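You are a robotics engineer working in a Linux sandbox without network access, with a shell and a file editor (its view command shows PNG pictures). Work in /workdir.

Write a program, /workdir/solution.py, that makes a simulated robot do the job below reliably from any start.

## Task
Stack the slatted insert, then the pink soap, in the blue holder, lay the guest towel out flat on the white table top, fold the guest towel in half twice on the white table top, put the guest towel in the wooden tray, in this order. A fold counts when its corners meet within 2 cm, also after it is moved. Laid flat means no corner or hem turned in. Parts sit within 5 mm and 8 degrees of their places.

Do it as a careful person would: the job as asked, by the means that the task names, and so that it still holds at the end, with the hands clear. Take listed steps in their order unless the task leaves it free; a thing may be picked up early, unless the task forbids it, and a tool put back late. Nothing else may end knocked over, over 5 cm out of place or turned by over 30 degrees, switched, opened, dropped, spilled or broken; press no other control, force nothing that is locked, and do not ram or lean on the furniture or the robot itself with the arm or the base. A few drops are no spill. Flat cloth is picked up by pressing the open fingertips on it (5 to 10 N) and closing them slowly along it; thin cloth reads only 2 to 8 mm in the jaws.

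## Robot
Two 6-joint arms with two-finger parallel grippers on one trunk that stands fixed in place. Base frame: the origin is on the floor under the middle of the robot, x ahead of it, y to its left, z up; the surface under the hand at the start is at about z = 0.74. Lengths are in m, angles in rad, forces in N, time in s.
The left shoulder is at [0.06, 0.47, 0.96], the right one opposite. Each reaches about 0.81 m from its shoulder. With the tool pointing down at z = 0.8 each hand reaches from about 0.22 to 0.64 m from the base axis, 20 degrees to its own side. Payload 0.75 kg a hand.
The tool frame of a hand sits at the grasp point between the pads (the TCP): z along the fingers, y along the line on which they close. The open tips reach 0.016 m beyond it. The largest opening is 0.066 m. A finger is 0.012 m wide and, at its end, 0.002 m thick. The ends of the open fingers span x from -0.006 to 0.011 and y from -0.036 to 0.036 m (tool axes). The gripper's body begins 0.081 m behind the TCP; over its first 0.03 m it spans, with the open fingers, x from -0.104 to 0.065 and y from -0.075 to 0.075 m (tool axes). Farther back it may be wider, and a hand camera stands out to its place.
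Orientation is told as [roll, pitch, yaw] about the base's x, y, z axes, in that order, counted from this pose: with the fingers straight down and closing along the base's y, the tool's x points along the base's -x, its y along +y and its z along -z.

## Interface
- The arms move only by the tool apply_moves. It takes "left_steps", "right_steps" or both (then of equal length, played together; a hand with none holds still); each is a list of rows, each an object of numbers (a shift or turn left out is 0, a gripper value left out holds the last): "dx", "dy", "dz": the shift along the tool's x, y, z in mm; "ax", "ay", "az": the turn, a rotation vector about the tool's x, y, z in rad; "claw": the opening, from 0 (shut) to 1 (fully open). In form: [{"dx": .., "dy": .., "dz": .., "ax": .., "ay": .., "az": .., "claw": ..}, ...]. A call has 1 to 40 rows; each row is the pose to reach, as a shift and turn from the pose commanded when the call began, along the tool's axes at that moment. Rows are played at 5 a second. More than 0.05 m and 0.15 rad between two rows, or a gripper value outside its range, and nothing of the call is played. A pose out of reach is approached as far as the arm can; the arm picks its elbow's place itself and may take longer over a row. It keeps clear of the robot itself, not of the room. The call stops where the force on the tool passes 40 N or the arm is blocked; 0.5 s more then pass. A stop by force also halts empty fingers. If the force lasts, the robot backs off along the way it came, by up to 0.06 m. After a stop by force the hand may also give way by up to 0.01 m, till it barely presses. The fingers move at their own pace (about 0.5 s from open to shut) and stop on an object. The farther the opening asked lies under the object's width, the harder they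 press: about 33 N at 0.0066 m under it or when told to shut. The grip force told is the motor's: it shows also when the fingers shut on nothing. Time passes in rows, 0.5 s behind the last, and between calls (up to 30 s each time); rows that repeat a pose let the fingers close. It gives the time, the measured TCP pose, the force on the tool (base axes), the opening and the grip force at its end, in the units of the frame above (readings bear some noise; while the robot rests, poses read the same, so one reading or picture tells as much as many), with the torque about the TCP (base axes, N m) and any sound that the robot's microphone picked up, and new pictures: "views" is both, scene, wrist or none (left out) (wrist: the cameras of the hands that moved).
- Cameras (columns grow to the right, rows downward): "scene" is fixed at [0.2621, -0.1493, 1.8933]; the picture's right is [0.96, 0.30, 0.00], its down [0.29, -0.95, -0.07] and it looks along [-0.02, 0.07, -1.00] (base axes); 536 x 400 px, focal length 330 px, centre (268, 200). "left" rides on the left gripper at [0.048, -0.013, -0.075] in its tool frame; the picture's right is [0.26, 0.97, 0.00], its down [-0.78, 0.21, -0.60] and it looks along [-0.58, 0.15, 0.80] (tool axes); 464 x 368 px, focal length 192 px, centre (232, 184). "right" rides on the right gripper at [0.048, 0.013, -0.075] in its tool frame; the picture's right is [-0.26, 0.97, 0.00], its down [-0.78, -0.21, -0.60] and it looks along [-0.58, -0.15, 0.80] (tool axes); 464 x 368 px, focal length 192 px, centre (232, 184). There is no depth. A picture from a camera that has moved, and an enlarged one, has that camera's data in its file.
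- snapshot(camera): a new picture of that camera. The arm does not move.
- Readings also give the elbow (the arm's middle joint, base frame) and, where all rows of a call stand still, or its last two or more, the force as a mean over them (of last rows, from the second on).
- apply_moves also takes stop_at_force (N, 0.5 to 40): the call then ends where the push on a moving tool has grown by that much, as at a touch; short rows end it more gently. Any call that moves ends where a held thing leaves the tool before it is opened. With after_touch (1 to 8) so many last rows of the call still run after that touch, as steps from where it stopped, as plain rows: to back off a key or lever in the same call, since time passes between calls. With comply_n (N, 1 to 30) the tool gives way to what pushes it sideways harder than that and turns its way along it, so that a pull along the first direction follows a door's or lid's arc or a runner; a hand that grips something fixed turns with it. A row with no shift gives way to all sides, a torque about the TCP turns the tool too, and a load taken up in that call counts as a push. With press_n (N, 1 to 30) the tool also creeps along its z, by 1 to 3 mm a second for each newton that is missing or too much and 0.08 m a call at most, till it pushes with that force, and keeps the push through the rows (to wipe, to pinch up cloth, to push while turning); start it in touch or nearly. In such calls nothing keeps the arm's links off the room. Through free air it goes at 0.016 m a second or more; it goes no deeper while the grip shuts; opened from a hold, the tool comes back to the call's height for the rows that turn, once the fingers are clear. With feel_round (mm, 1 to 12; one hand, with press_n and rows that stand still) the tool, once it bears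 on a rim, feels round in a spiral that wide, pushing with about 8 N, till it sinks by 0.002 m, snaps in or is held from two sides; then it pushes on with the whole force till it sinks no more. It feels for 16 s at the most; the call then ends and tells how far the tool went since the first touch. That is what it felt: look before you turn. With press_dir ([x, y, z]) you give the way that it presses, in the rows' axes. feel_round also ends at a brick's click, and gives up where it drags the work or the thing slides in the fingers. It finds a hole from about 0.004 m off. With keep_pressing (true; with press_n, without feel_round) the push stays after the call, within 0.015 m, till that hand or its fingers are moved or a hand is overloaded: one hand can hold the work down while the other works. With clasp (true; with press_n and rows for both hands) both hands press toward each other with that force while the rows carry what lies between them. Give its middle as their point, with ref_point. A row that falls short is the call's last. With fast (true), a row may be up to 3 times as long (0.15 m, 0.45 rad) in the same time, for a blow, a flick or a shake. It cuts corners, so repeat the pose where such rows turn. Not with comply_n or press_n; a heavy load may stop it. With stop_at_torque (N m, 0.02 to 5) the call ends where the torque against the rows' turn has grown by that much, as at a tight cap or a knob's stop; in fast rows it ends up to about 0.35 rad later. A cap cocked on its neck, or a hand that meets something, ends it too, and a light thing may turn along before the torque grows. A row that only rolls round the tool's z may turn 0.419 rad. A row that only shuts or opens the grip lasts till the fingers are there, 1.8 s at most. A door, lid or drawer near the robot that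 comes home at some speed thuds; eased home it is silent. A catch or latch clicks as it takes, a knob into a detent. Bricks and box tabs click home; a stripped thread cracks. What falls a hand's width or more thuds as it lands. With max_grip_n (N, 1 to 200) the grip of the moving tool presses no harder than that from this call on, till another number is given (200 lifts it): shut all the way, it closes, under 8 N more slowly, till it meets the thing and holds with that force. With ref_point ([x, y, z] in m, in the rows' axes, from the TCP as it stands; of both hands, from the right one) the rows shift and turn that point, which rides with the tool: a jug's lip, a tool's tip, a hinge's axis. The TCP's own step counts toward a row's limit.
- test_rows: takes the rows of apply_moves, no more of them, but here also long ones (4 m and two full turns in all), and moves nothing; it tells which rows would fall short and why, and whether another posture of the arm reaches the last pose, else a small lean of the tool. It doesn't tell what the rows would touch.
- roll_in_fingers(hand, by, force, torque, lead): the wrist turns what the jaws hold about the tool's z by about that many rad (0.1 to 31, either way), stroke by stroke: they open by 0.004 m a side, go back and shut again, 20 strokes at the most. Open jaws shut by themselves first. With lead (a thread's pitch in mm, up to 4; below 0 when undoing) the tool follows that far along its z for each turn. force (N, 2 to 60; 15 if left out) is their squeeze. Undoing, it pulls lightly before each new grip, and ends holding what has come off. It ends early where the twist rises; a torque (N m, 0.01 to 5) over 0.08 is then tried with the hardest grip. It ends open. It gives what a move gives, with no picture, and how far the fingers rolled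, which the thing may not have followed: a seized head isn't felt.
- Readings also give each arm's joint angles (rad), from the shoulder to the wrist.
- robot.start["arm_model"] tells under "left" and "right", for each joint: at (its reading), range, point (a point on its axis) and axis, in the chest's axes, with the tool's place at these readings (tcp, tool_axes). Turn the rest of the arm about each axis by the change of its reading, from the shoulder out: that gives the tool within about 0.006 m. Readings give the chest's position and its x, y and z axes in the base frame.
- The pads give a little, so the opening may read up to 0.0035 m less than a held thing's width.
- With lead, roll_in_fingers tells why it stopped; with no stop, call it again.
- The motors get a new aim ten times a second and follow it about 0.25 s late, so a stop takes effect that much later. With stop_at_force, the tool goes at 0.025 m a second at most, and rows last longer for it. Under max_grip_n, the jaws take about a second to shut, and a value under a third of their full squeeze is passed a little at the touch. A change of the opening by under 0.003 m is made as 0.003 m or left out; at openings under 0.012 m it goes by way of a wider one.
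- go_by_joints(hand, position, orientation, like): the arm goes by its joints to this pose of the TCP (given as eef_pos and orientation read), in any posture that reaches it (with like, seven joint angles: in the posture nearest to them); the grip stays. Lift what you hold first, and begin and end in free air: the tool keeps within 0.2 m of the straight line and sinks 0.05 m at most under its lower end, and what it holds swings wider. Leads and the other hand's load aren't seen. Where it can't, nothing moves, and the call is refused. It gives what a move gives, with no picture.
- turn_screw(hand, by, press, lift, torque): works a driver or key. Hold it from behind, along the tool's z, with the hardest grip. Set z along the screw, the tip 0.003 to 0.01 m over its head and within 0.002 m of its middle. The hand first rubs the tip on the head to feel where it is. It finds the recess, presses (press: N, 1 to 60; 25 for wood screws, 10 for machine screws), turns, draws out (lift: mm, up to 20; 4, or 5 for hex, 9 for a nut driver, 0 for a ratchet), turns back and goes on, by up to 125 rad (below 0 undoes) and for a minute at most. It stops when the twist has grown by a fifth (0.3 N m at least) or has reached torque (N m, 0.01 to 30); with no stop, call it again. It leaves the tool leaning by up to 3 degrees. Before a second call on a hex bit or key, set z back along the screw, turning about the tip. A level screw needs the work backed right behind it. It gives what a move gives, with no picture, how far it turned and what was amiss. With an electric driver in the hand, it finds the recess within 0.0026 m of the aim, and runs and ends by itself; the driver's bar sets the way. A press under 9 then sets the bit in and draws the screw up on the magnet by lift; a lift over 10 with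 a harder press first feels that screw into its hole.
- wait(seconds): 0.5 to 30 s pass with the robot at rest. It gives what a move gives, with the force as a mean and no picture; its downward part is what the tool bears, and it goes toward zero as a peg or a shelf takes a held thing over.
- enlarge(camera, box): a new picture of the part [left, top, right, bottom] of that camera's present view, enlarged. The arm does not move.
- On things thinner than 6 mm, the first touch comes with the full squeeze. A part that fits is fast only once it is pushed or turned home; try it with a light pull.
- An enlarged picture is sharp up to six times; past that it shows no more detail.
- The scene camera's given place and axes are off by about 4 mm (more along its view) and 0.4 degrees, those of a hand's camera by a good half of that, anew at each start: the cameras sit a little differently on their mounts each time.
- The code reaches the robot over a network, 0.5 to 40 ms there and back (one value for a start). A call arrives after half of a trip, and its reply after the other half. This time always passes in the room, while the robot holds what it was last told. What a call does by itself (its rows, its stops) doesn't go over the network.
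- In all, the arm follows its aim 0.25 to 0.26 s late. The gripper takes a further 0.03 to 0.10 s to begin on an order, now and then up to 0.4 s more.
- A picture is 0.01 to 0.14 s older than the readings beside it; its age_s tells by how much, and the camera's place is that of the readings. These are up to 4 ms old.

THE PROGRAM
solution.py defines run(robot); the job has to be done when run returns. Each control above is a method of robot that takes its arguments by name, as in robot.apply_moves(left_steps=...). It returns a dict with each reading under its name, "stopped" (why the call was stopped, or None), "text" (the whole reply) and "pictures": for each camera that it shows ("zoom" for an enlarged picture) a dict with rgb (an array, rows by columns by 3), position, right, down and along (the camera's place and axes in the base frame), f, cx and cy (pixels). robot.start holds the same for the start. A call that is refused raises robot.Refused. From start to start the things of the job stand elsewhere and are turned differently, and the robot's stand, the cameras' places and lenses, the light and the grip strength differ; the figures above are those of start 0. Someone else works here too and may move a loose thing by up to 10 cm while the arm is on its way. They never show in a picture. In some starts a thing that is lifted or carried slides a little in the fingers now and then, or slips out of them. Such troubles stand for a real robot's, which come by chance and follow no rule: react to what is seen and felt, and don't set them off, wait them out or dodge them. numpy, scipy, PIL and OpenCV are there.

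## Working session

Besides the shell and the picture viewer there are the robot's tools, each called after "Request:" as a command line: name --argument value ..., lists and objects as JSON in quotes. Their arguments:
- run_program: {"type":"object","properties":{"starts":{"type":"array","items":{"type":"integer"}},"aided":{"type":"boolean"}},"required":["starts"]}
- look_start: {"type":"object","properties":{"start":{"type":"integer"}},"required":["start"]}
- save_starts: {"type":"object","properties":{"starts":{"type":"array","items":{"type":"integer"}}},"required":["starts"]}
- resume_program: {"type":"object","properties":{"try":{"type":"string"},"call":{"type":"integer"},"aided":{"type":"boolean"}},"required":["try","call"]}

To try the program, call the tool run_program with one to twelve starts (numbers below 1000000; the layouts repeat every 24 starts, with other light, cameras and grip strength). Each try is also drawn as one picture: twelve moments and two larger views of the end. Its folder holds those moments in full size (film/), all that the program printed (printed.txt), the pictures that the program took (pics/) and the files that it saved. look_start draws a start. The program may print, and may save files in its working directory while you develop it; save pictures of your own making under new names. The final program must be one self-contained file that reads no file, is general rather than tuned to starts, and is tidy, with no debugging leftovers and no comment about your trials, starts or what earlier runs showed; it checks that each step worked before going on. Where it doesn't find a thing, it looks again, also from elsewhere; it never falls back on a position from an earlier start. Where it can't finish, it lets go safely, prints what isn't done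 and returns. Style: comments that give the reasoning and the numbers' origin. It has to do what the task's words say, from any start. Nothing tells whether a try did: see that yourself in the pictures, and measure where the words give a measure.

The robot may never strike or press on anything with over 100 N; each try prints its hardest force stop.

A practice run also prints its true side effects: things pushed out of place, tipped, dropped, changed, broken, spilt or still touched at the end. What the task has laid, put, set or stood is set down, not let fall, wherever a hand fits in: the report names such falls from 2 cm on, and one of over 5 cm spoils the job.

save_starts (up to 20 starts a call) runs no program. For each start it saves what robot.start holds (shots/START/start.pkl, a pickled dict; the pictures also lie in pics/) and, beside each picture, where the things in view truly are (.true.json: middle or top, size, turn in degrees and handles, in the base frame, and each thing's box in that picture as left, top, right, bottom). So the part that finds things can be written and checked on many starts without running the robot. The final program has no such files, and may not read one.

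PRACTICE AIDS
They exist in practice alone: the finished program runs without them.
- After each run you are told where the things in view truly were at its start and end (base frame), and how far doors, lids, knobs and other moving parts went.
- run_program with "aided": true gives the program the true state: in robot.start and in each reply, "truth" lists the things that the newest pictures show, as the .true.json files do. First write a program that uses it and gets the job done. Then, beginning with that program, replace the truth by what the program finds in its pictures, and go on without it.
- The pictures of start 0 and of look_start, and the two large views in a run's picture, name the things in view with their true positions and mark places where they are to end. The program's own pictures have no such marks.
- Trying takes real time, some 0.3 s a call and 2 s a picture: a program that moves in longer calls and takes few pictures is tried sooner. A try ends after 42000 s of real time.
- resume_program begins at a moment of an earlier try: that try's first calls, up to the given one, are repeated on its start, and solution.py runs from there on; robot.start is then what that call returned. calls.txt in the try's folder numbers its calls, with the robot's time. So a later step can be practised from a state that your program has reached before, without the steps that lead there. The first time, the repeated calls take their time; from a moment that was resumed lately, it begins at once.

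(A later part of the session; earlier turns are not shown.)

```bash
cd /workdir && wc -l dev/parts/* && cat dev/parts/1_head.py dev/parts/2_motion.py
```

```text
  110 dev/parts/1_head.py
  241 dev/parts/2_motion.py
  305 dev/parts/3_vision.py
  178 dev/parts/4_stack.py
  375 dev/parts/5_towel.py
   26 dev/parts/6_main.py
   52 dev/parts/9_debug.py
 1287 total
"""Stack insert and soap in the holder, spread the towel, fold it twice and put it in the tray.

The scene camera's picture is the map; before every touch a hand camera ties the hand to it.
Each stage is a loop of look, act, look again, so a miss, a slip or a moved thing is met by
going on from what is then seen.

A pose is [x, y, z, yaw, lean x, lean y]: the point between the fingertips, the heading of the
gripper's front (the side opposite its camera) and the way in which the fingers lean.
A spot is [x, y, yaw]: the middle of a thing and the heading of its long side.
"""
from collections import namedtuple
from contextlib import suppress
from copy import copy
from itertools import combinations

import cv2
import numpy as np
from scipy.ndimage import map_coordinates
from scipy.optimize import least_squares
from scipy.spatial import cKDTree
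from scipy.spatial.transform import Rotation as Rot

TABLE_Z = 0.74


class Setback(Exception):
    """A step did not work; the hands let go and the stage looks again."""


# ------------------------------------------------------------------ plane geometry

def unit(v):
    v = np.asarray(v, float)
    return v / max(np.linalg.norm(v), 1e-9)


def heading(v):
    return float(np.arctan2(v[1], v[0]))


def along(angle):
    return np.array([np.cos(angle), np.sin(angle)])


def across(angle):
    return along(angle + np.pi / 2)


def wrap(angle, period=2 * np.pi):
    return (angle + period / 2) % period - period / 2


def dist(a, b):
    return float(np.hypot(a[0] - b[0], a[1] - b[1]))


def cross(a, b):
    return a[..., 0] * b[..., 1] - a[..., 1] * b[..., 0]


def off_segment(points, a, b):
    """Distances of points from the segment a-b; the arguments broadcast."""
    share = np.sum((points - a) * (b - a), -1) / np.maximum(np.sum((b - a) ** 2, -1), 1e-12)
    return np.linalg.norm(points - a - np.clip(share, 0, 1)[..., None] * (b - a), axis=-1)


def area(outline):
    return cv2.contourArea(outline.astype(np.float32))


def hull(points):
    return points[cv2.convexHull(points.astype(np.float32), returnPoints=False)[:, 0]]


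def resampled(outline, spacing):
    ring = np.vstack([outline, outline[:1]])
    run = np.r_[0, np.cumsum(np.linalg.norm(np.diff(ring, axis=0), axis=1))]
    stops = np.arange(0, run[-1], spacing)
    return np.c_[np.interp(stops, run, ring[:, 0]), np.interp(stops, run, ring[:, 1])]


def fit_line(points):
    """A point on the line and its direction; points over 1.5 mm off count less."""
    vx, vy, x, y = cv2.fitLine((points * 1000).astype(np.float32), cv2.DIST_HUBER, 1.5, 0.01, 0.001).ravel()
    return np.array([x, y], float) / 1000, np.array([vx, vy], float)


def meet(a, b):
    return a[0] + a[1] * cross(b[0] - a[0], b[1]) / (cross(a[1], b[1]) or 1e-9)


def bounding_box(outline):
    """Spot, length and width of the smallest rectangle round an outline."""
    (x, y), (w, h), degrees = cv2.minAreaRect((outline * 1000).astype(np.float32))
    angle = wrap(np.radians(degrees) + (np.pi / 2 if h > w else 0), np.pi)
    return np.array([x / 1000, y / 1000, angle]), max(w, h) / 1000, min(w, h) / 1000


def quadrangle(outline):
    """Where lines through an outline's four sides meet: near left, near right, far right, far left."""
    spot, length, width = bounding_box(outline)
    d, lines = outline - spot[:2], []
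    for k in range(4):
        out = along(spot[2] + k * np.pi / 2)
        span, depth = (width, length) if k % 2 == 0 else (length, width)
        side = outline[(d @ out > depth / 4) & (abs(cross(out, d)) < span / 2 - 0.02)]
        lines.append(fit_line(side) if len(side) > 5 else (spot[:2] + out * depth / 2, across(heading(out))))
    corners = np.array([meet(lines[k - 1], lines[k]) for k in range(4)])
    right, left = (pair[np.argsort(pair[:, 0])] for pair in np.split(corners[np.argsort(corners[:, 1])], 2))
    return np.array([left[0], right[0], right[1], left[1]])
# ------------------------------------------------------------------ the arms

HANDS = LEFT, RIGHT = 'left', 'right'
SIDE, OTHER = {LEFT: 1.0, RIGHT: -1.0}, {LEFT: RIGHT, RIGHT: LEFT}
SHOULDER = {h: np.array([0.06, 0.47 * SIDE[h], 0.96]) for h in HANDS}
UPPER_ARM, FOREARM, WRIST_TO_TCP, ELBOW_BEND = 0.3059, 0.300, 0.1997, 0.1963  # from the arm model's joint points
STRETCH, SHOULDER_STOP = 0.587, 1.21  # the farthest that the wrist gets from the shoulder; that joint's range
TIP, OPEN = 0.016, 0.066  # how far the fingertips reach beyond the TCP; the full opening
DOWN = np.diag([-1.0, 1.0, -1.0])  # the tool's axes at orientation zero
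GRIP = 15.0  # N: holds cloth and parts, and neither kinks the one nor dents the other

# Per joint, as measured from commands against readings: the lag by friction (rad) and the stiffness (N m/rad).
FRICTION = np.array([0.005, 0.011, 0.011, 0.002, 0.006, 0.008])
STIFFNESS = np.array([43.0, 265.0, 227.0, 10.4, 37.0, 10.4])
# An arm's bias is how far its six joints stand from their readings, and how far the map is shifted
# against it. The first row is its spread at the start, the second its change from place to place.
BIAS_SPREAD = np.array([0.020, 0.015, 0.015, 0.070, 0.020, 0.100, 0.008, 0.008, 0.005])
BIAS_DRIFT = np.array([0.002, 0.002, 0.002, 0.008, 0.005, 0.008, 0.002, 0.002, 0.001])


def pose(xy, z, yaw, lean=(0.0, 0.0)):
    return np.array([xy[0], xy[1], z, yaw, lean[0], lean[1]], float)


def shifted(p, dx=0.0, dy=0.0, dz=0.0):
    return p + [dx, dy, dz, 0, 0, 0]


def at_height(p, z):
    return shifted(p, dz=z - p[2])


def azimuth(hand, xy):
    return heading(np.asarray(xy)[:2] - SHOULDER[hand][:2])


def easy_yaw(hand, xy, yaw, period=2 * np.pi):
    """Of the yaws that come to the same, the one that twists the wrist least."""
    return azimuth(hand, xy) + wrap(yaw - azimuth(hand, xy), period)


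def frame(p):
    """A pose as TCP and tool axes."""
    axes = (Rot.from_rotvec([p[5], -p[4], 0]) * Rot.from_euler('z', p[3])).as_matrix() @ DOWN
    return p[:3] - TIP * axes[:, 2], axes


def step_between(a, b):
    """Shift and turn from one frame to another, in the first one's axes."""
    return (b[0] - a[0]) @ a[1], Rot.from_matrix(a[1].T @ b[1]).as_rotvec()


def inverse(hand, tcp, axes):
    w = tcp - WRIST_TO_TCP * axes[:, 2] - SHOULDER[hand]
    elbow = np.arccos(np.clip((w @ w - UPPER_ARM ** 2 - FOREARM ** 2) / (2 * UPPER_ARM * FOREARM), -1, 1))
    upper = np.arctan2(np.hypot(w[0], w[1]), w[2]) - heading([UPPER_ARM, 0] + FOREARM * along(elbow))
    m = Rot.from_euler('ZY', [heading(w), upper + elbow]).as_matrix().T @ axes
    return np.array([heading(w), upper - ELBOW_BEND, elbow + ELBOW_BEND,
                     heading(m[:, 2]), np.arccos(np.clip(m[2, 2], -1, 1)), np.arctan2(m[2, 1], -m[2, 0])])


def forward(hand, q):
    upper = Rot.from_euler('ZY', [q[0], q[1] + ELBOW_BEND]).as_matrix()
    fore = Rot.from_euler('ZY', [q[0], q[1] + q[2]]).as_matrix()
    axes = fore @ Rot.from_euler('ZYZ', q[3:]).as_matrix()
    return SHOULDER[hand] + UPPER_ARM * upper[:, 2] + FOREARM * fore[:, 2] + WRIST_TO_TCP * axes[:, 2], axes


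def sag(q):
    """What shoulder and elbow need on top of their angles to carry the arm, fitted to readings at rest."""
    upper, fore = np.sin(q[1] + ELBOW_BEND), np.sin(q[1] + q[2])
    return np.array([0, -0.012 * upper - 0.010 * fore, -0.011 * fore, 0, 0, 0])


def yielding(hand, q, force):
    """What the joints need on top of their angles to press down with that force."""
    if not force:
        return np.zeros(6)
    levers = (np.array([forward(hand, q + d)[0][2] for d in np.eye(6) * 1e-4]) - forward(hand, q)[0][2]) / 1e-4
    return -force * levers / STIFFNESS


def stretch(hand, p):
    tcp, axes = frame(p)
    return np.linalg.norm(tcp - WRIST_TO_TCP * axes[:, 2] - SHOULDER[hand])


def reachable(hand, p, spare=0.0):
    return stretch(hand, p) <= STRETCH - spare and inverse(hand, *frame(p))[1] <= SHOULDER_STOP


def within_reach(hand, p):
    """The pose, leaning away from the shoulder by as much more as the arm needs to get there."""
    out = np.r_[0, 0, 0, 0, along(azimuth(hand, p))]
    low, high = 0.0, 0.0 if stretch(hand, p) <= STRETCH else 1.3
    while high - low > 1e-3:
        middle = (low + high) / 2
        low, high = (low, middle) if stretch(hand, p + out * middle) <= STRETCH else (middle, high)
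    return p + out * high


class Arms:
    """Moves the hands through poses of the map, allowing for soft joints and for false readings."""

    def __init__(self, robot):
        self.robot, self.reply = robot, robot.wait(seconds=0.5)
        self.bias = {h: np.zeros(9) for h in HANDS}
        self.doubt = {h: np.diag(BIAS_SPREAD ** 2) for h in HANDS}
        self.aim, self.command, self.lag = {}, {}, {}
        self.holding, self.adrift = set(), set()
        for h in HANDS:
            self.anchor(h)

    def reading(self, hand):
        axes = Rot.from_euler('xyz', self.reply[hand + '_orientation']).as_matrix() @ DOWN
        return np.array(self.reply[hand + '_eef_pos'], float), axes

    def true_frame(self, hand, bias):
        tcp, axes = forward(hand, inverse(hand, *self.reading(hand)) + bias[:6])
        return tcp + bias[6:], axes

    def where(self, hand):
        tcp, axes = self.true_frame(hand, self.bias[hand])
        tip, lean = tcp + TIP * axes[:, 2], unit(axes[:2, 2]) * np.arccos(np.clip(-axes[2, 2], -1, 1))
        upright = Rot.from_rotvec([-lean[1], lean[0], 0]).as_matrix() @ axes @ DOWN
        return pose(tip, tip[2], easy_yaw(hand, tip, heading(upright[:, 0])), lean)

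    def gap(self, hand):
        return self.reply[hand + '_finger_gap']

    def joints(self, hand, p):
        """What the joints read when the hand is at that pose."""
        bias = self.bias[hand]
        return inverse(hand, *frame(within_reach(hand, shifted(p, *-bias[6:])))) - bias[:6]

    def anchor(self, hand):
        """Rows count from the commanded pose, which no reading tells; this reckons it from the hand's place."""
        q = inverse(hand, *self.reading(hand))
        self.command[hand], self.aim[hand], self.lag[hand] = forward(hand, q + sag(q)), self.where(hand), np.zeros(6)

    def row(self, hand, goal, gap):
        shift, turn = step_between(self.command[hand], goal)
        row = dict(zip(('dx', 'dy', 'dz', 'ax', 'ay', 'az'), np.r_[shift * 1000, turn].tolist()))
        return row if gap is None else {**row, 'claw': gap / OPEN}

    def play(self, frames, gap=None):
        """Commands a list of frames for each hand, halving steps that are too long for a row. Any stop is a setback."""
        frames, k = {h: [self.command[h]] + f for h, f in frames.items()}, 1
        while k < max(map(len, frames.values())):
            steps = {h: step_between(f[k - 1], f[k]) for h, f in frames.items()}
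            if all(np.linalg.norm(shift) < 0.048 and np.linalg.norm(turn) < 0.14 for shift, turn in steps.values()):
                k += 1
                continue
            for h, f in frames.items():
                f.insert(k, ((f[k - 1][0] + f[k][0]) / 2, f[k - 1][1] @ Rot.from_rotvec(steps[h][1] / 2).as_matrix()))
        for i in range(1, k, 40):
            rows = {h + '_steps': [self.row(h, goal, gap) for goal in f[i:i + 40]] for h, f in frames.items()}
            self.reply = self.robot.apply_moves(max_grip_n=GRIP, **rows)
            stop = self.reply['stopped']
            for h, f in frames.items():
                self.command[h] = f[i:i + 40][-1]
                if stop or any(key.startswith(h + ' hand out of reach') for key in self.reply):
                    log('  !!', h, stop, [v for k, v in self.reply.items() if 'out of reach' in k], self.aim[h], self.where(h))  #D
                    self.anchor(h)
                    self.adrift.add(h)
            if stop:
                raise Setback(f'the move stopped: {stop}')

    def move(self, paths, step=0.03, gap=None, force=0.0):
        """Takes each hand through its poses in step with the other, by so much a row, pressing down with that force."""
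        paths = {h: np.vstack([self.aim[h], p]) for h, p in paths.items()}
        legs = np.diff(list(paths.values()), axis=1)
        turns = abs(legs[..., 3]) + np.linalg.norm(legs[..., 4:], axis=2)
        counts = np.maximum(np.linalg.norm(legs[..., :3], axis=2) / step, turns / 0.1).max(0).astype(int) + 1
        frames = {h: [] for h in paths}
        for h, path in paths.items():
            last = self.joints(h, path[0])
            for p in np.vstack([np.linspace(a, b, n + 1)[1:] for a, b, n in zip(path, path[1:], counts)]):
                q = self.joints(h, p)
                self.lag[h] = np.clip(self.lag[h] + (q - last) * 4, -FRICTION, FRICTION)  # lead each joint on its way
                frames[h].append(forward(h, q + sag(q) + self.lag[h] + yielding(h, q, force)))
                last = q
            self.aim[h] = path[-1]
        self.play(frames, gap)

    def settle(self, hand):
        """Nudges the joints that friction has left short, till the hand is within 1.5 mm."""
        for _ in range(3):
            if np.linalg.norm((self.where(hand) - self.aim[hand])[:3]) <= 0.0015:
                break
            want, command = self.joints(hand, self.aim[hand]), inverse(hand, *self.command[hand])
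            error = want - inverse(hand, *self.reading(hand))
            breakaway = want + sag(want) + np.sign(error) * FRICTION * 0.8
            goal = np.where((breakaway - command - error) * error > 0, breakaway, command + error)
            self.play({hand: [forward(hand, np.where(abs(error) > 0.0015, goal, command))]})

    def bear(self, hands, force):
        """Sinks with a push of 2 N till the hands rest on something, then presses with that force."""
        for _ in range(25):
            before = {h: self.where(h)[2] for h in hands}
            self.aim.update({h: at_height(self.aim[h], before[h]) for h in hands})
            self.move({h: shifted(self.aim[h], dz=-0.001) for h in hands}, force=2.0)
            if all(before[h] - self.where(h)[2] < 0.0005 for h in hands):
                break
        for _ in range(1 + int(force / 10)):  # cloth gives under a hard press, which takes the press away again
            for h in hands:
                self.aim[h], self.lag[h] = at_height(self.aim[h], self.where(h)[2]), np.zeros(6)
            self.move({h: self.aim[h] for h in hands}, force=force)

    def jaws(self, hands, gap):
        self.reply = self.robot.apply_moves(max_grip_n=GRIP, **{h + '_steps': [{'claw': gap / OPEN}] for h in hands})
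        self.holding = self.holding - set(hands) if gap else self.holding | set(hands)

    def park(self, hands=HANDS, place=(0.06, 0.25)):
        """Lifts the hands clear and takes them over the robot's own platform, where they hide nothing."""
        goals = {h: pose([place[0], place[1] * SIDE[h]], 0.97, -1.2 * SIDE[h]) for h in hands}
        paths = {h: [at_height(self.aim[h], max(self.aim[h][2], 0.87)), at_height((self.aim[h] + p) / 2, p[2]), p]
                 for h, p in goals.items() if dist(self.aim[h], p) > 0.02}
        if paths:
            self.move(paths)
        for h, p in goals.items():
            if h in self.adrift or self.reply[h + '_joint angles'][5] < 0:  # a lost command or a flipped wrist
                tcp, axes = self.command[h]
                posture = np.insert(self.joints(h, p) * [-SIDE[h], 1, 1, -SIDE[h], 1, -SIDE[h]], 2, 0)
                self.reply = self.robot.go_by_joints(hand=h, position=tcp.tolist(), like=posture.tolist(),
                                                     orientation=Rot.from_matrix(axes @ DOWN).as_euler('xyz').tolist())
                self.adrift.discard(h)

    def let_go(self):
        """Sets down whatever is held, where it is, and parks."""
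        for h in HANDS:
            self.aim[h] = self.where(h)
        for h in sorted(self.holding):
            with suppress(Setback, self.robot.Refused):
                if self.gap(h) > 0.001:
                    self.move({h: at_height(self.aim[h], min(self.aim[h][2], 0.78))}, step=0.015)
                if self.gap(h) > 0.03:
                    self.bear([h], 0.0)
            self.jaws([h], min(self.gap(h) + 0.03, OPEN))
        with suppress(Setback, self.robot.Refused):
            self.park()
```

```bash
cd /workdir && cat dev/parts/3_vision.py
```

```text
# ------------------------------------------------------------------ pictures

# Sizes and corner radii as measured in enlarged pictures. A tint is (ln G/R, ln B/G) less that
# of the table's white, which makes it the same under every light and in every camera.
Shape = namedtuple('Shape', 'length width height radius profile tint')
Cloth = namedtuple('Cloth', 'view outline own z')  # the outline runs anticlockwise, a point every 2 mm
# A profile lists (height, how far the ends stand back there, how far the sides do).
SHAPES = {'holder': Shape(0.092, 0.066, 0.016, 0.015, [(0, 0.003, 0.003), (0.012, 0, 0), (0.016, 0.0015, 0.0015)], (0.20, 0.23)),
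          'insert': Shape(0.074, 0.050, 0.017, 0.001, [(0, 0.010, 0.001), (0.011, 0, 0), (0.017, 0, 0)], (-0.19, -0.26)),
          'soap': Shape(0.070, 0.045, 0.026, 0.007, [(0, 0.004, 0.004), (0.005, 0, 0), (0.021, 0, 0), (0.026, 0.004, 0.004)], (-0.25, 0.06)),
          'tray': Shape(0.325, 0.190, 0.022, 0.014, [(0, 0.003, 0.003), (0.022, 0, 0)], (-0.21, -0.13))}
DARKEST = {'holder': -2.2, 'insert': -1.5, 'soap': -1.2, 'tray': -1.9, 'towel': -2.7}  # ln of brightness against white
COVERS = {'holder': ('insert', 'soap', 'towel'), 'insert': ('soap', 'towel'), 'soap': ('towel',), 'tray': ('towel',)}
SEAT = {'insert': TABLE_Z + 0.006, 'soap': TABLE_Z + 0.023}  # the holder's floor, and the top of the insert on it
TOWEL_LENGTH, TOWEL_WIDTH = 0.397, 0.275
LAYER = 0.005  # each layer of the towel lies this much higher than the one under it


def shell(thing, spot, floor):
    """Points whose hull is the thing, standing at that spot and height."""
    s = SHAPES[thing]
    out = along(np.radians(np.add.outer([0, 90, 180, 270], [1, 30, 60, 89]).ravel())).T
    ring = np.sign(out) * (np.array([s.length, s.width]) / 2 - s.radius) + out * s.radius
    axes = np.array([along(spot[2]), across(spot[2])])
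    return np.vstack([np.c_[spot[:2] + (ring - np.sign(out) * back) @ axes, np.full(len(ring), floor + z)]
                      for z, *back in s.profile])


def floor_under(thing, spot, spots):
    """The height at which a thing stands: that of its seat if it is over the holder."""
    return SEAT[thing] if thing in SEAT and 'holder' in spots and dist(spot, spots['holder']) < 0.04 else TABLE_Z


def solve(misfit, doubt, noise):
    """The numbers with the least misfit, given that they lie about zero with the covariance doubt;
    and their covariance afterwards. Neighbouring edge points err alike, so all of them together weigh
    as much as 25 independent ones; those that are off by many times the noise count less and less."""
    root = np.linalg.cholesky(doubt)

    def weighted(x, width):
        r = misfit(root @ x) / noise
        return np.r_[np.sign(r) * width * np.sqrt(np.log1p((r / width) ** 2) * 25 / len(r)), x]

    x = np.zeros(len(doubt))
    for width in (20, 2):  # first with all points in play, then with those that agree
        result = least_squares(weighted, x, args=(width,), max_nfev=25, ftol=1e-4)
        x = result.x
    return root @ x, root @ np.linalg.inv(result.jac.T @ result.jac) @ root.T


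class View:
    """One picture, with its camera's geometry and its pixels sorted by colour."""

    def __init__(self, picture, white=None):
        self.origin = np.array(picture['position'], float)
        self.axes = np.array([picture['right'], picture['down'], picture['along']], float)
        self.focal, self.centre = picture['f'], np.array([picture['cx'], picture['cy']]) - 0.5
        log = np.log(cv2.GaussianBlur(np.asarray(picture['rgb'], np.float32), (0, 0), 0.8) + 3)
        tone = np.dstack([log[..., 1] - log[..., 0], log[..., 2] - log[..., 1], log.mean(2)])
        if white is None:  # the table is the brightest of what has hardly any colour
            plain = tone[np.hypot(tone[..., 0] + 0.04, tone[..., 1] + 0.08) < 0.2]
            white = np.median(plain[plain[:, 2] >= np.percentile(plain[:, 2], 80)], 0)
        self.white, self.tint, self.light = white, (tone - white)[..., :2], (tone - white)[..., 2]
        # The robot is a dark, bluish grey. An outline next to it or to the picture's border is not a thing's own.
        dark = (np.linalg.norm(self.tint, axis=2) < 0.16) & (self.light < np.where(self.tint[..., 1] > 0.05, -0.7, -1.0))
        dark = cv2.morphologyEx(dark.astype(np.uint8), cv2.MORPH_OPEN, np.ones((max(5, int(self.focal / 100)),) * 2, np.uint8))
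        dark[[0, -1]] = dark[:, [0, -1]] = 1
        self.hidden = cv2.dilate(dark, np.ones((9, 9), np.uint8)) > 0

    def pixel(self, points):
        d = (np.asarray(points) - self.origin) @ self.axes.T
        return self.centre + self.focal * d[..., :2] / np.maximum(d[..., 2:], 1e-3)

    def ground(self, pixels, z):
        ray = (pixels - self.centre) / self.focal @ self.axes[:2] + self.axes[2]
        return self.origin[:2] + ray[..., :2] * (z - self.origin[2]) / np.minimum(ray[..., 2:], -0.02)

    def grain(self, xy):
        """The size of a pixel on the table."""
        return max((np.r_[xy[:2], TABLE_Z + 0.015] - self.origin) @ self.axes[2], 0.03) / self.focal

    def carried(self, old, new):
        """The same picture, had the hand that bears the camera been at the new frame instead of the old."""
        view, turn = copy(self), new[1] @ old[1].T
        view.origin, view.axes = new[0] + turn @ (self.origin - old[0]), self.axes @ turn.T
        return view

    def sample(self, image, points, z=TABLE_Z):
        """An image's values at points of the table; NaN where they are out of view."""
        uv = self.pixel(np.concatenate([points, np.full_like(points[..., :1], z)], -1))
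        return map_coordinates(image, [uv[..., 1], uv[..., 0]], output=float, order=1, cval=np.nan)

    def mask(self, thing):
        if thing == 'towel':  # teal, tint (0.54, 0.06)
            mask = (self.tint[..., 0] > 0.2) & (self.tint[..., 1] < 0.5 * self.tint[..., 0] + 0.02)
        else:  # an edge pixel mixes the thing's tint with white: the same hue, in part
            tint = np.array(SHAPES[thing].tint)
            share = self.tint @ tint / (tint @ tint)
            mask = (share > 0.42) & (abs(cross(unit(tint), self.tint)) < 0.03 + 0.07 * share)
        mask &= self.light > DARKEST[thing]
        mask = cv2.morphologyEx(mask.astype(np.uint8), cv2.MORPH_OPEN, np.ones((3, 3), np.uint8))
        slot = 0.006 if thing == 'insert' else 0.0  # bridges the slots between the slats
        size = 2 * int(slot * self.focal / (self.origin[2] - TABLE_Z)) + 3
        return cv2.morphologyEx(mask, cv2.MORPH_CLOSE, np.ones((size, size), np.uint8))

    def contours(self, thing):
        """Outlines of the patches in a thing's colour, largest first. The two woods are so alike
        that single pixels do not tell them apart; the median hue of a whole patch does."""
        mask, found = self.mask(thing), []
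        patches = cv2.findContours(mask, cv2.RETR_EXTERNAL, cv2.CHAIN_APPROX_NONE)[0]
        for contour in sorted(patches, key=len, reverse=True)[:20]:
            inside = cv2.drawContours(np.zeros_like(mask), [contour], 0, 1, -1) & mask > 0
            tint = np.median(self.tint[inside], 0)
            if len(contour) > 15 and thing in ('towel', max(SHAPES, key=lambda name: unit(SHAPES[name].tint) @ tint)):
                found.append(contour[:, 0].astype(float))
        return found

    def own(self, pixels, covers=()):
        """Which pixels of an outline do not border on the robot or on a thing in front."""
        hidden = self.hidden.copy()
        for thing in covers:
            hidden |= cv2.dilate(self.mask(thing), np.ones((9, 9), np.uint8)) > 0
        column, row = np.round(pixels).astype(int).T
        return ~hidden[row, column]

    def edge(self, thing, near):
        """Pixels on the outline of a rigid thing near that place, spaced at a hundredth of its girth."""
        shape = SHAPES[thing]
        pieces = [c for c in self.contours(thing)
                  if dist(self.ground(c.mean(0), TABLE_Z + 0.015), near) < shape.length / 2 + 0.025]
        if not pieces:
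            return np.zeros((0, 2))
        ring = resampled(hull(np.vstack(pieces)), (shape.length + shape.width) / 50 / self.grain(near))
        slack = np.linalg.norm(ring[:, None] - np.vstack(pieces), axis=2).min(1)  # large where the hull spans a gap
        return ring[self.own(ring, COVERS[thing]) & (slack < 2 + 0.004 / self.grain(near))]

    def misfit(self, points, edge):
        """How far pixels of an edge lie outside the outline of some points, in metres."""
        ring = hull(self.pixel(points))
        sides = np.roll(ring, -1, 0) - ring
        sides /= np.maximum(np.linalg.norm(sides, axis=1, keepdims=True), 1e-9)
        return (cross(edge[:, None] - ring, sides).max(1) + 0.5) * self.grain(points.mean(0))  # contours run inside

    def fit(self, thing, near, floor):
        """The spot of a thing near that spot, and the share of its girth that bears it out."""
        edge, best = self.edge(thing, near), (None, 0.0)
        for spot in (near, near + [0, 0, np.pi / 2]) if len(edge) > 15 else ():
            def misfit(change):
                return self.misfit(shell(thing, spot + change, floor), edge)

            change = solve(misfit, np.diag([0.05, 0.05, 0.5]) ** 2, 0.0005 + self.grain(near) / 2)[0]
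            good = abs(misfit(change)) < 0.002 + self.grain(near)
            score = (good.sum() - 0.5 * (~good).sum()) / 100
            if score > best[1]:
                best = spot + change, score
        return best


class Eyes:
    """Finds things for the map, and ties the hands to it."""

    def __init__(self, arms):
        self.arms, self.robot, self.white, self.whole = arms, arms.robot, {}, {}
        arms.park()
        view = self.view()
        xs, ys = np.arange(0.1, 0.85, 0.01), np.arange(-0.4, 0.9, 0.01)
        self.grid = np.dstack(np.meshgrid(xs, ys, indexing='ij'))
        # The table stands square to the robot. Floor and wall are darker than its top by 0.35 or more.
        light = view.sample(view.light, self.grid)
        self.near_edge = xs[np.argmax(np.mean(light[:, ys < 0.4] > -0.45, axis=1) > 0.3)]
        drop = np.median(np.nan_to_num(light[xs > 0.3, :-2] - light[xs > 0.3, 2:]), axis=0) * (ys[2:] > 0.3)
        self.left_edge = ys[np.argmax(drop)] if drop.max() > 0.15 else ys[-1]

    def view(self, camera='scene', centre=None, half=0.0):
        """A new picture; with a centre, an enlarged one of the table that far round it."""
        if centre is None:
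            picture = self.robot.snapshot(camera=camera)['pictures'][camera]
        else:
            whole = self.whole[camera]
            middle, size = whole.pixel(np.r_[centre[:2], TABLE_Z + 0.015]), np.array(whole.light.shape[::-1])
            reach = max(half / whole.grain(centre), 30)  # six times is as sharp as it gets
            box = np.r_[np.clip(middle - reach, 0, size - 30), np.clip(middle + reach, 30, size)]
            picture = self.robot.enlarge(camera=camera, box=[int(b) for b in box])['pictures']['zoom']
        view = View(picture, self.white.get(camera))
        self.white[camera] = view.white
        if camera in HANDS:
            view = view.carried(self.arms.reading(camera), self.arms.true_frame(camera, self.arms.bias[camera]))
        if centre is None:
            self.whole[camera] = view
        return view

    def outlooks(self):
        """Cameras to look with: the scene's with the arms out of the way in two manners, then the hands' from high up."""
        for place in ((0.06, 0.25), (0.27, 0.47)):
            self.arms.park(place=place)
            yield 'scene'
        for hand, y in ((LEFT, 0.42), (LEFT, 0.15), (RIGHT, -0.1), (RIGHT, -0.4)):
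            self.arms.park()
            self.arms.move({hand: pose([0.36, y], 1.05, 0)})
            yield hand

    def survey(self, camera, things):
        """The spots of those things that a camera shows, each taken from an enlarged picture."""
        whole, places, best = self.view(camera), [], {}
        for thing in things:
            for contour in whole.contours(thing):
                spot, length, _ = bounding_box(whole.ground(contour, TABLE_Z + 0.015))
                on_table = self.near_edge < spot[0] < 0.9 and -0.7 < spot[1] < self.left_edge
                if on_table and 0.4 < length / SHAPES[thing].length < 1.7 and all(dist(spot, p) > 0.02 for p in places):
                    places.append(spot)
                    close = self.view(camera, spot, SHAPES[thing].length / 2 + 0.05)
                    for name in things:  # from the bottom of the stack up, so that each one's floor is known
                        seen, score = close.fit(name, spot, floor_under(name, spot, {n: b[0] for n, b in best.items()}))
                        if score > best.get(name, (None, 0.4))[1]:
                            best[name] = seen, score
        check(camera, best)  #D
        return {name: spot for name, (spot, _) in best.items()}

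    def find(self, needed, things=('holder', 'insert', 'soap')):
        spots = {}
        for camera in self.outlooks():
            spots = {**self.survey(camera, things), **spots}
            if all(name in spots for name in needed):
                return spots
        raise Setback('cannot find the ' + ' and the '.join(name for name in needed if name not in spots))

    def clutter(self):
        """Points that the last scene picture does not show as bare table."""
        view = self.whole['scene']
        bare = (view.sample(view.light, self.grid) > -0.6) & (view.sample(np.linalg.norm(view.tint, axis=2), self.grid) < 0.12)
        return self.grid[~bare | (self.grid[..., 1] > self.left_edge)]

    def cloth(self, z, camera='scene'):
        """The towel as a camera shows it, taking its edge to lie at that height; None if it is not in view."""
        view = self.view(camera)
        for enlarged in (False, True):
            patches = [(c, view.ground(c, z)) for c in view.contours('towel')]
            patches = [(c, o) for c, o in patches if 0.1 < o[:, 0].mean() < 0.9 and abs(o[:, 1].mean()) < 0.7]
            if not patches:
                return None
            contour, outline = max(patches, key=lambda patch: area(patch[1]))
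            if not enlarged:
                middle = bounding_box(outline)[0]
                view = self.view(camera, middle, abs(contour - view.pixel(np.r_[middle[:2], z])).max() * view.grain(middle) + 0.025)
        outline = resampled(outline if cv2.contourArea(outline.astype(np.float32), True) > 0 else outline[::-1], 0.002)
        return Cloth(view, outline, view.sample(view.hidden.astype(float), outline, z) == 0, z)

    def find_cloth(self, z):
        for camera in self.outlooks():
            cloth = self.cloth(z, camera)
            if cloth and cloth.own.mean() > 0.6 and area(cloth.outline) > 0.01:
                check_cloth(cloth)  #D
                return cloth
        raise Setback('cannot find the towel')

    def tie(self, hand, view, misfit, noise):
        """Corrects an arm's bias till its camera sees an outline where the map has it (a Kalman step).
        Where no likely bias makes the two agree, it leaves the bias alone and gives False."""
        arms, bias = self.arms, self.arms.bias[hand]
        old = arms.true_frame(hand, bias)

        def rest(change):
            return misfit(view.carried(old, arms.true_frame(hand, bias + change)))

        change, doubt = solve(rest, arms.doubt[hand] + np.diag(BIAS_DRIFT ** 2), noise)
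        agreed = np.median(abs(rest(change))) < 2 * noise and dist(arms.true_frame(hand, bias + change)[0], old[0]) < 0.025
        before = arms.where(hand); arms.bias[hand] = bias + change; after = arms.where(hand); arms.bias[hand] = bias  #D
        log('  tie', hand[0], agreed, mm(after - before), 'rest', mm(np.percentile(abs(rest(change)), [50, 90])), len(rest(change)))  #D
        if agreed:
            arms.bias[hand], arms.doubt[hand] = bias + change, doubt
        return agreed

    def tie_to_thing(self, hand, thing, spot, floor=TABLE_Z):
        view = self.view(hand)
        seen, score = view.fit(thing, spot, floor)
        log('  sees', thing, seen is not None and mm(seen - spot), round(score, 2))  #D
        # Cameras and readings together err by up to 2.5 cm and 0.2 rad; more than that is the thing's own move.
        if score < 0.15 or dist(seen, spot) > 0.03 or abs(wrap(seen[2] - spot[2], np.pi)) > 0.3:
            raise Setback(f'the {thing} is not where it was')
        points, edge = shell(thing, spot, floor), view.edge(thing, seen)
        self.tie(hand, view, lambda v: v.misfit(points, edge), 0.0005 + view.grain(spot) / 2)

    def hover(self, hand, p, thing, spot, floor=TABLE_Z, height=0.065):
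        """Comes in over a pose, higher than the crumpled towel, and ties the open hand to the thing under it."""
        aim, over = self.arms.aim[hand], at_height(shifted(p, *-p[4:] * 0.05), floor + height)
        self.arms.move({hand: [at_height(aim, max(aim[2], 0.86)), at_height(over, max(over[2], 0.86)), over]}, gap=OPEN)
        self.tie_to_thing(hand, thing, spot, floor)

    def tie_to_cloth(self, hand, cloth, xy):
        """Goes by the towel's edge within 9 cm of the place that is to be touched."""
        view, outline = self.view(hand), cloth.outline
        tree, sides = cKDTree(outline), np.roll(outline, -2, 0) - np.roll(outline, 2, 0)
        sides /= np.maximum(np.linalg.norm(sides, axis=1, keepdims=True), 1e-9)
        edge = np.vstack(view.contours('towel') + [np.zeros((0, 2))])[::3]
        seen = view.ground(edge, cloth.z)
        edge = edge[view.own(edge) & (np.linalg.norm(seen - xy[:2], axis=1) < 0.09) & cloth.own[tree.query(seen)[1]]]

        def misfit(v):
            points = v.ground(edge, cloth.z)
            nearest = tree.query(points)[1]
            return cross(points - outline[nearest], sides[nearest])

        agreed = len(edge) > 20 and self.tie(hand, view, misfit, 0.0015)
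        if not agreed and not view.sample(view.mask('towel'), xy[None, :2], cloth.z) > 0:
            raise Setback('the towel is not where it was')
```

```bash
cd /workdir && cat dev/parts/4_stack.py
```

```text
# ------------------------------------------------------------------ holder, insert and soap

OVER_RIM = TABLE_Z + SHAPES['holder'].height + 0.002  # fingertips that open any lower wedge in the holder and lift it


def mismatch(a, b):
    """Distance and angle between two spots of things that look the same when turned end for end."""
    return dist(a, b), abs(wrap(a[2] - b[2], np.pi))


def grasp_pose(thing, spot, floor):
    """Upright, closing across the short side. The holder is as wide as the open jaws, so it is taken by its wall."""
    wall = 0.031 if thing == 'holder' else 0.0
    z = floor + (0.006 if thing == 'soap' else 0.008)
    return pose(spot[:2] + across(spot[2]) * wall, z if floor == TABLE_Z else max(z, OVER_RIM), spot[2])


def plan_push(holder, home, left_edge):
    """The best single push towards home, with both fingertips square against one side: its cost, poses and opening.
    The holder follows the hand along an arc, or aslant, as long as the line of force runs between the fingertips."""
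    lean = 0.4  # the fingers widen upwards; leaning, they stay off the soap
    side, slant, turn, length = (g.reshape(-1, 1) for g in np.meshgrid(
        range(4), np.linspace(-0.4, 0.4, 9), np.linspace(-1.2, 1.2, 25), dist(holder, home) * np.linspace(0.5, 1.1, 7)))
    depth, gap = np.where(side % 2, 0.033, 0.046), np.where(side % 2, 0.054, 0.040)  # the flat part of each side
    line = depth * np.tan(abs(slant)) + 0.04 ** 2 * abs(turn) / length  # its friction acts about 4 cm from its middle
    share = np.linspace(0, 1, 7)
    first = holder[2] + side * np.pi / 2
    middles = holder[:2, None, None] + along(first + slant + turn * share / 2) * length * share * np.sinc(turn * share / 2 / np.pi)
    yaws = first + turn * share
    fingers = middles - along(yaws) * (depth + 0.005)
    wrists = fingers - along(yaws) * ((WRIST_TO_TCP + TIP) * np.sin(lean) + 0.015 * (share == 0))
    wall = left_edge + 0.05  # as near as the wrist may come to the wall beyond the table
    barred = (np.hypot(*wrists - SHOULDER[LEFT][:2, None, None]) > STRETCH - 0.012) | (wrists[1] > wall)
    strain = line[:, 0] / (gap[:, 0] / 2 - 0.006)
    costs = ((np.hypot(*middles[..., -1] - home[:2, None]) / 0.025) ** 2 + (wrap(holder[2] + turn[:, 0] - home[2], np.pi) / 0.2) ** 2 +
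             strain ** 2 + 1000 * (barred.any(1) | (strain > 1)))
    k = np.argmin(costs)
    unwound = yaws[k] - yaws[k, 0] + easy_yaw(LEFT, holder, yaws[k, 0])
    return costs[k], [pose(xy, TABLE_Z + 0.008, yaw, along(yaw) * lean) for xy, yaw in zip(fingers[:, k].T, unwound)], gap[k, 0]


class Stack:
    """Builds the stack with the left hand, which must stand upright to seat a part. Where the holder is too far
    for that, or in the towel's way, it is borrowed: set down elsewhere while empty, and pushed home afterwards."""

    def __init__(self, arms, eyes, towel):
        self.arms, self.eyes, self.towel = arms, eyes, towel
        self.home, self.borrowed = None, False  # where the holder stood when a hand first touched it
        self.grid = eyes.grid[::2, ::2].reshape(-1, 2)

    @staticmethod
    def beyond(xy):
        """How far a place lies outside the reach of the upright left hand, with 15 mm to spare for its bias."""
        return np.linalg.norm(xy[..., :2] - SHOULDER[LEFT][:2], axis=-1) - (STRETCH - 0.015)

    def crowding(self, thing, spot, starts, ends):
        """By how much a thing would come too near to others on each of some straight ways."""
        radius = np.hypot(*SHAPES[thing][:2]) / 2
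        clutter = self.eyes.clutter()
        clutter = clutter[np.linalg.norm(clutter - spot[:2], axis=1) > radius + 0.02]  # its top is seen displaced
        return np.array([max(radius + 0.015 - off_segment(clutter, a, b).min(), 0) for a, b in zip(starts, ends)])

    def free_spot(self, thing, spot, sliding):
        """The nearest free place in reach; to slide there, the way must be free too."""
        places = self.grid[self.beyond(self.grid) < -0.015]
        cost = np.linalg.norm(places - spot[:2], axis=1) + 20 * self.crowding(thing, spot, places, places)
        if sliding:
            cost += 5 * self.crowding(thing, spot, [spot[:2]] * len(places), places)
        return np.r_[places[np.argmin(cost)], spot[2]]

    def berth(self, holder):
        """The spot to stack at: in reach, free, out of the towel's way, and so turned that one push takes the holder home."""
        places = self.grid[(self.beyond(self.grid) < 0) & (self.grid[:, 1] < self.eyes.left_edge - 0.07)]
        spots = [np.r_[p, self.home[2] + turn] for p in places[places[:, 0] > 0.54] for turn in np.linspace(-1.2, 1.2, 9)]
        spots = np.array([s for s in spots if not self.towel.needs(s)])
        costs = [plan_push(s, self.home, self.eyes.left_edge)[0] + 5 * dist(s, self.home) for s in spots]
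        return spots[np.argmin(costs + 50 * self.crowding('holder', holder, spots[:, :2], spots[:, :2]))]

    def slide(self, thing, spot, goal, top):
        """Draws a thing over the table with two fingertips on its top, which a leaning hand can do from afar."""
        arms, hand = self.arms, min(HANDS, key=lambda h: max(dist(SHOULDER[h], spot), dist(SHOULDER[h], goal)))
        yaw = azimuth(hand, spot)
        start, end = (within_reach(hand, pose(s, top, yaw, along(yaw) * 0.2)) for s in (spot, goal))
        log('slide', thing, hand, start, end)  #D
        self.eyes.hover(hand, start, thing, spot)
        self.borrowed |= thing == 'holder'
        arms.move({hand: [shifted(start, dz=0.035), shifted(start, dz=0.012)]}, step=0.006, gap=0.025)
        arms.bear([hand], 2.0)
        arms.move({hand: at_height(end, arms.aim[hand][2])}, step=0.008, force=2.0)
        arms.move({hand: shifted(arms.aim[hand], dz=0.03)}, step=0.01)

    def carry(self, thing, spots, goal, seat=None):
        """Lifts a thing just clear of the others, so that a slip is no fall, and sets it down at a spot or in its seat."""
        arms, spot = self.arms, spots[thing].copy()
        floor = floor_under(thing, spot, spots)
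        spot[2] = azimuth(LEFT, spot) + np.pi / 2 + wrap(spot[2] - azimuth(LEFT, spot) - np.pi / 2, np.pi)  # near wall
        turn = wrap(goal[2] - spot[2], np.pi)
        grasp, place = grasp_pose(thing, spot, floor), grasp_pose(thing, np.r_[goal[:2], spot[2] + turn], TABLE_Z)
        grasp[3] = easy_yaw(LEFT, (spot + goal) / 2, spot[2] + turn / 2, np.pi) - turn / 2
        place[3] = grasp[3] + turn
        log('carry', thing, spot, goal)  #D
        self.eyes.hover(LEFT, grasp, thing, spot, floor)
        self.borrowed |= thing == 'holder'
        arms.move({LEFT: shifted(grasp, dz=0.028)}, step=0.01, gap=0.025 if thing == 'holder' else OPEN)
        arms.settle(LEFT)
        arms.move({LEFT: grasp}, step=0.005)
        arms.settle(LEFT)
        arms.jaws([LEFT], 0.0)
        width, taken_at = arms.gap(LEFT), arms.where(LEFT)[2]
        log('  gap', width, 'z', mm(taken_at - floor), arms.reply['left_contact_force'])  #D
        if abs(width - (0.005 if thing == 'holder' else SHAPES[thing].width)) > 0.004:
            raise Setback(f'the jaws did not close on the {thing}')
        place[2] = taken_at - floor + (seat or TABLE_Z)
        heap = self.eyes.whole['scene'].sample(self.eyes.whole['scene'].mask('towel'), np.linspace(spot[:2], goal[:2]))
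        height = taken_at - floor + TABLE_Z + (0.09 if np.nansum(heap) > 2 else 0.05 if thing == 'holder' else 0.04)
        arms.move({LEFT: at_height(grasp, height)}, step=0.01)
        if seat:  # what is held hides the table under it, so the holder is sighted from beside it
            aside = across(place[3]) * np.copysign(0.085, across(place[3]) @ (SHOULDER[LEFT][:2] - goal[:2]))
            arms.move({LEFT: at_height(shifted(place, *aside - along(place[3]) * 0.01), height)}, step=0.02)
            self.eyes.tie_to_thing(LEFT, 'holder', goal)
        arms.move({LEFT: at_height(place, height)}, step=0.02)
        arms.move({LEFT: shifted(place, dz=0.014)}, step=0.005)
        arms.settle(LEFT)
        if seat:  # the part may have slid in the fingers
            hand = arms.where(LEFT)
            held, score = self.eyes.view(LEFT).fit(thing, hand[[0, 1, 3]], seat + hand[2] - place[2])
            log('  held', held is not None and mm(np.r_[held[:2] - hand[:2], wrap(held[2] - hand[3], np.pi)]), round(score, 2))  #D
            if score > 0.3 and dist(held, hand) < 0.025:
                place = shifted(place, *hand[:2] - held[:2])
                arms.move({LEFT: shifted(place, dz=0.012)}, step=0.005)
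                arms.settle(LEFT)
        arms.move({LEFT: at_height(place, max(place[2], OVER_RIM if seat else 0))}, step=0.004)
        log('  down', mm(arms.where(LEFT) - place), arms.gap(LEFT), arms.reply['left_contact_force'])  #D
        arms.jaws([LEFT], width + 0.014)
        if arms.gap(LEFT) < width + 0.011:  # the tips have met the holder's walls after all
            log('  WEDGED', arms.gap(LEFT))  #D
            arms.jaws([LEFT], width + 0.002)
        arms.move({LEFT: shifted(arms.aim[LEFT], dz=0.04)}, step=0.008)

    def seat(self, part):
        """Takes the next step towards seating a part. True once it is seen to sit."""
        spots = self.eyes.find(['holder', part])
        holder = self.towel.stack = spots['holder']
        offset, angle = mismatch(spots[part], holder)
        if offset < 0.0035 and angle < 0.09:  # the task's 5 mm and 8 degrees, less what a picture may be off
            return True
        thing, goal = part, holder
        if offset > 0.04 and (self.beyond(holder) > 0.01 or self.towel.needs(holder, slack=0.01)):
            self.home = self.home if self.borrowed else holder
            thing, goal = 'holder', self.berth(holder)
            for other in {part, 'soap'} & set(spots):
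                if dist(spots[other], goal) < 0.095:
                    thing, goal = other, self.free_spot(other, spots[other], False)
        if thing == 'holder' and part == 'soap':  # the insert in it leaves no room for a finger, but takes it along
            self.slide(thing, holder, goal, SEAT['soap'])
        elif self.beyond(spots[thing]) > (0.02 if offset < 0.04 else 0.01):
            top = SEAT['insert'] if thing == 'holder' else TABLE_Z + SHAPES[thing].height
            self.slide(thing, spots[thing], self.free_spot(thing, spots[thing], True), top)
        else:
            self.carry(thing, spots, goal, SEAT[part] if goal is holder else None)
        return False

    def bring_home(self):
        """Pushes a borrowed holder back. True once it is seen well inside the 5 cm and 30 degrees that are allowed."""
        if not self.borrowed:
            return True
        arms, holder = self.arms, self.eyes.find(['holder'])['holder']
        offset, angle = mismatch(holder, self.home)
        if offset < 0.04 and angle < 0.42:
            return True
        cost, path, gap = plan_push(holder, self.home, self.eyes.left_edge)
        start, end = (shifted(p, *along(p[3]) * -0.015) for p in (path[0], path[-1]))
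        log('push', holder, self.home, cost, start, end, gap)  #D
        self.eyes.hover(LEFT, pose(holder, 0, start[3]), 'holder', holder, height=0.11)
        arms.move({LEFT: [shifted(start, *-start[4:] * 0.08, 0.08), shifted(start, dz=0.02)]}, step=0.015, gap=gap)
        arms.settle(LEFT)
        arms.move({LEFT: [start] + path + [end]}, step=0.006)
        return False
```

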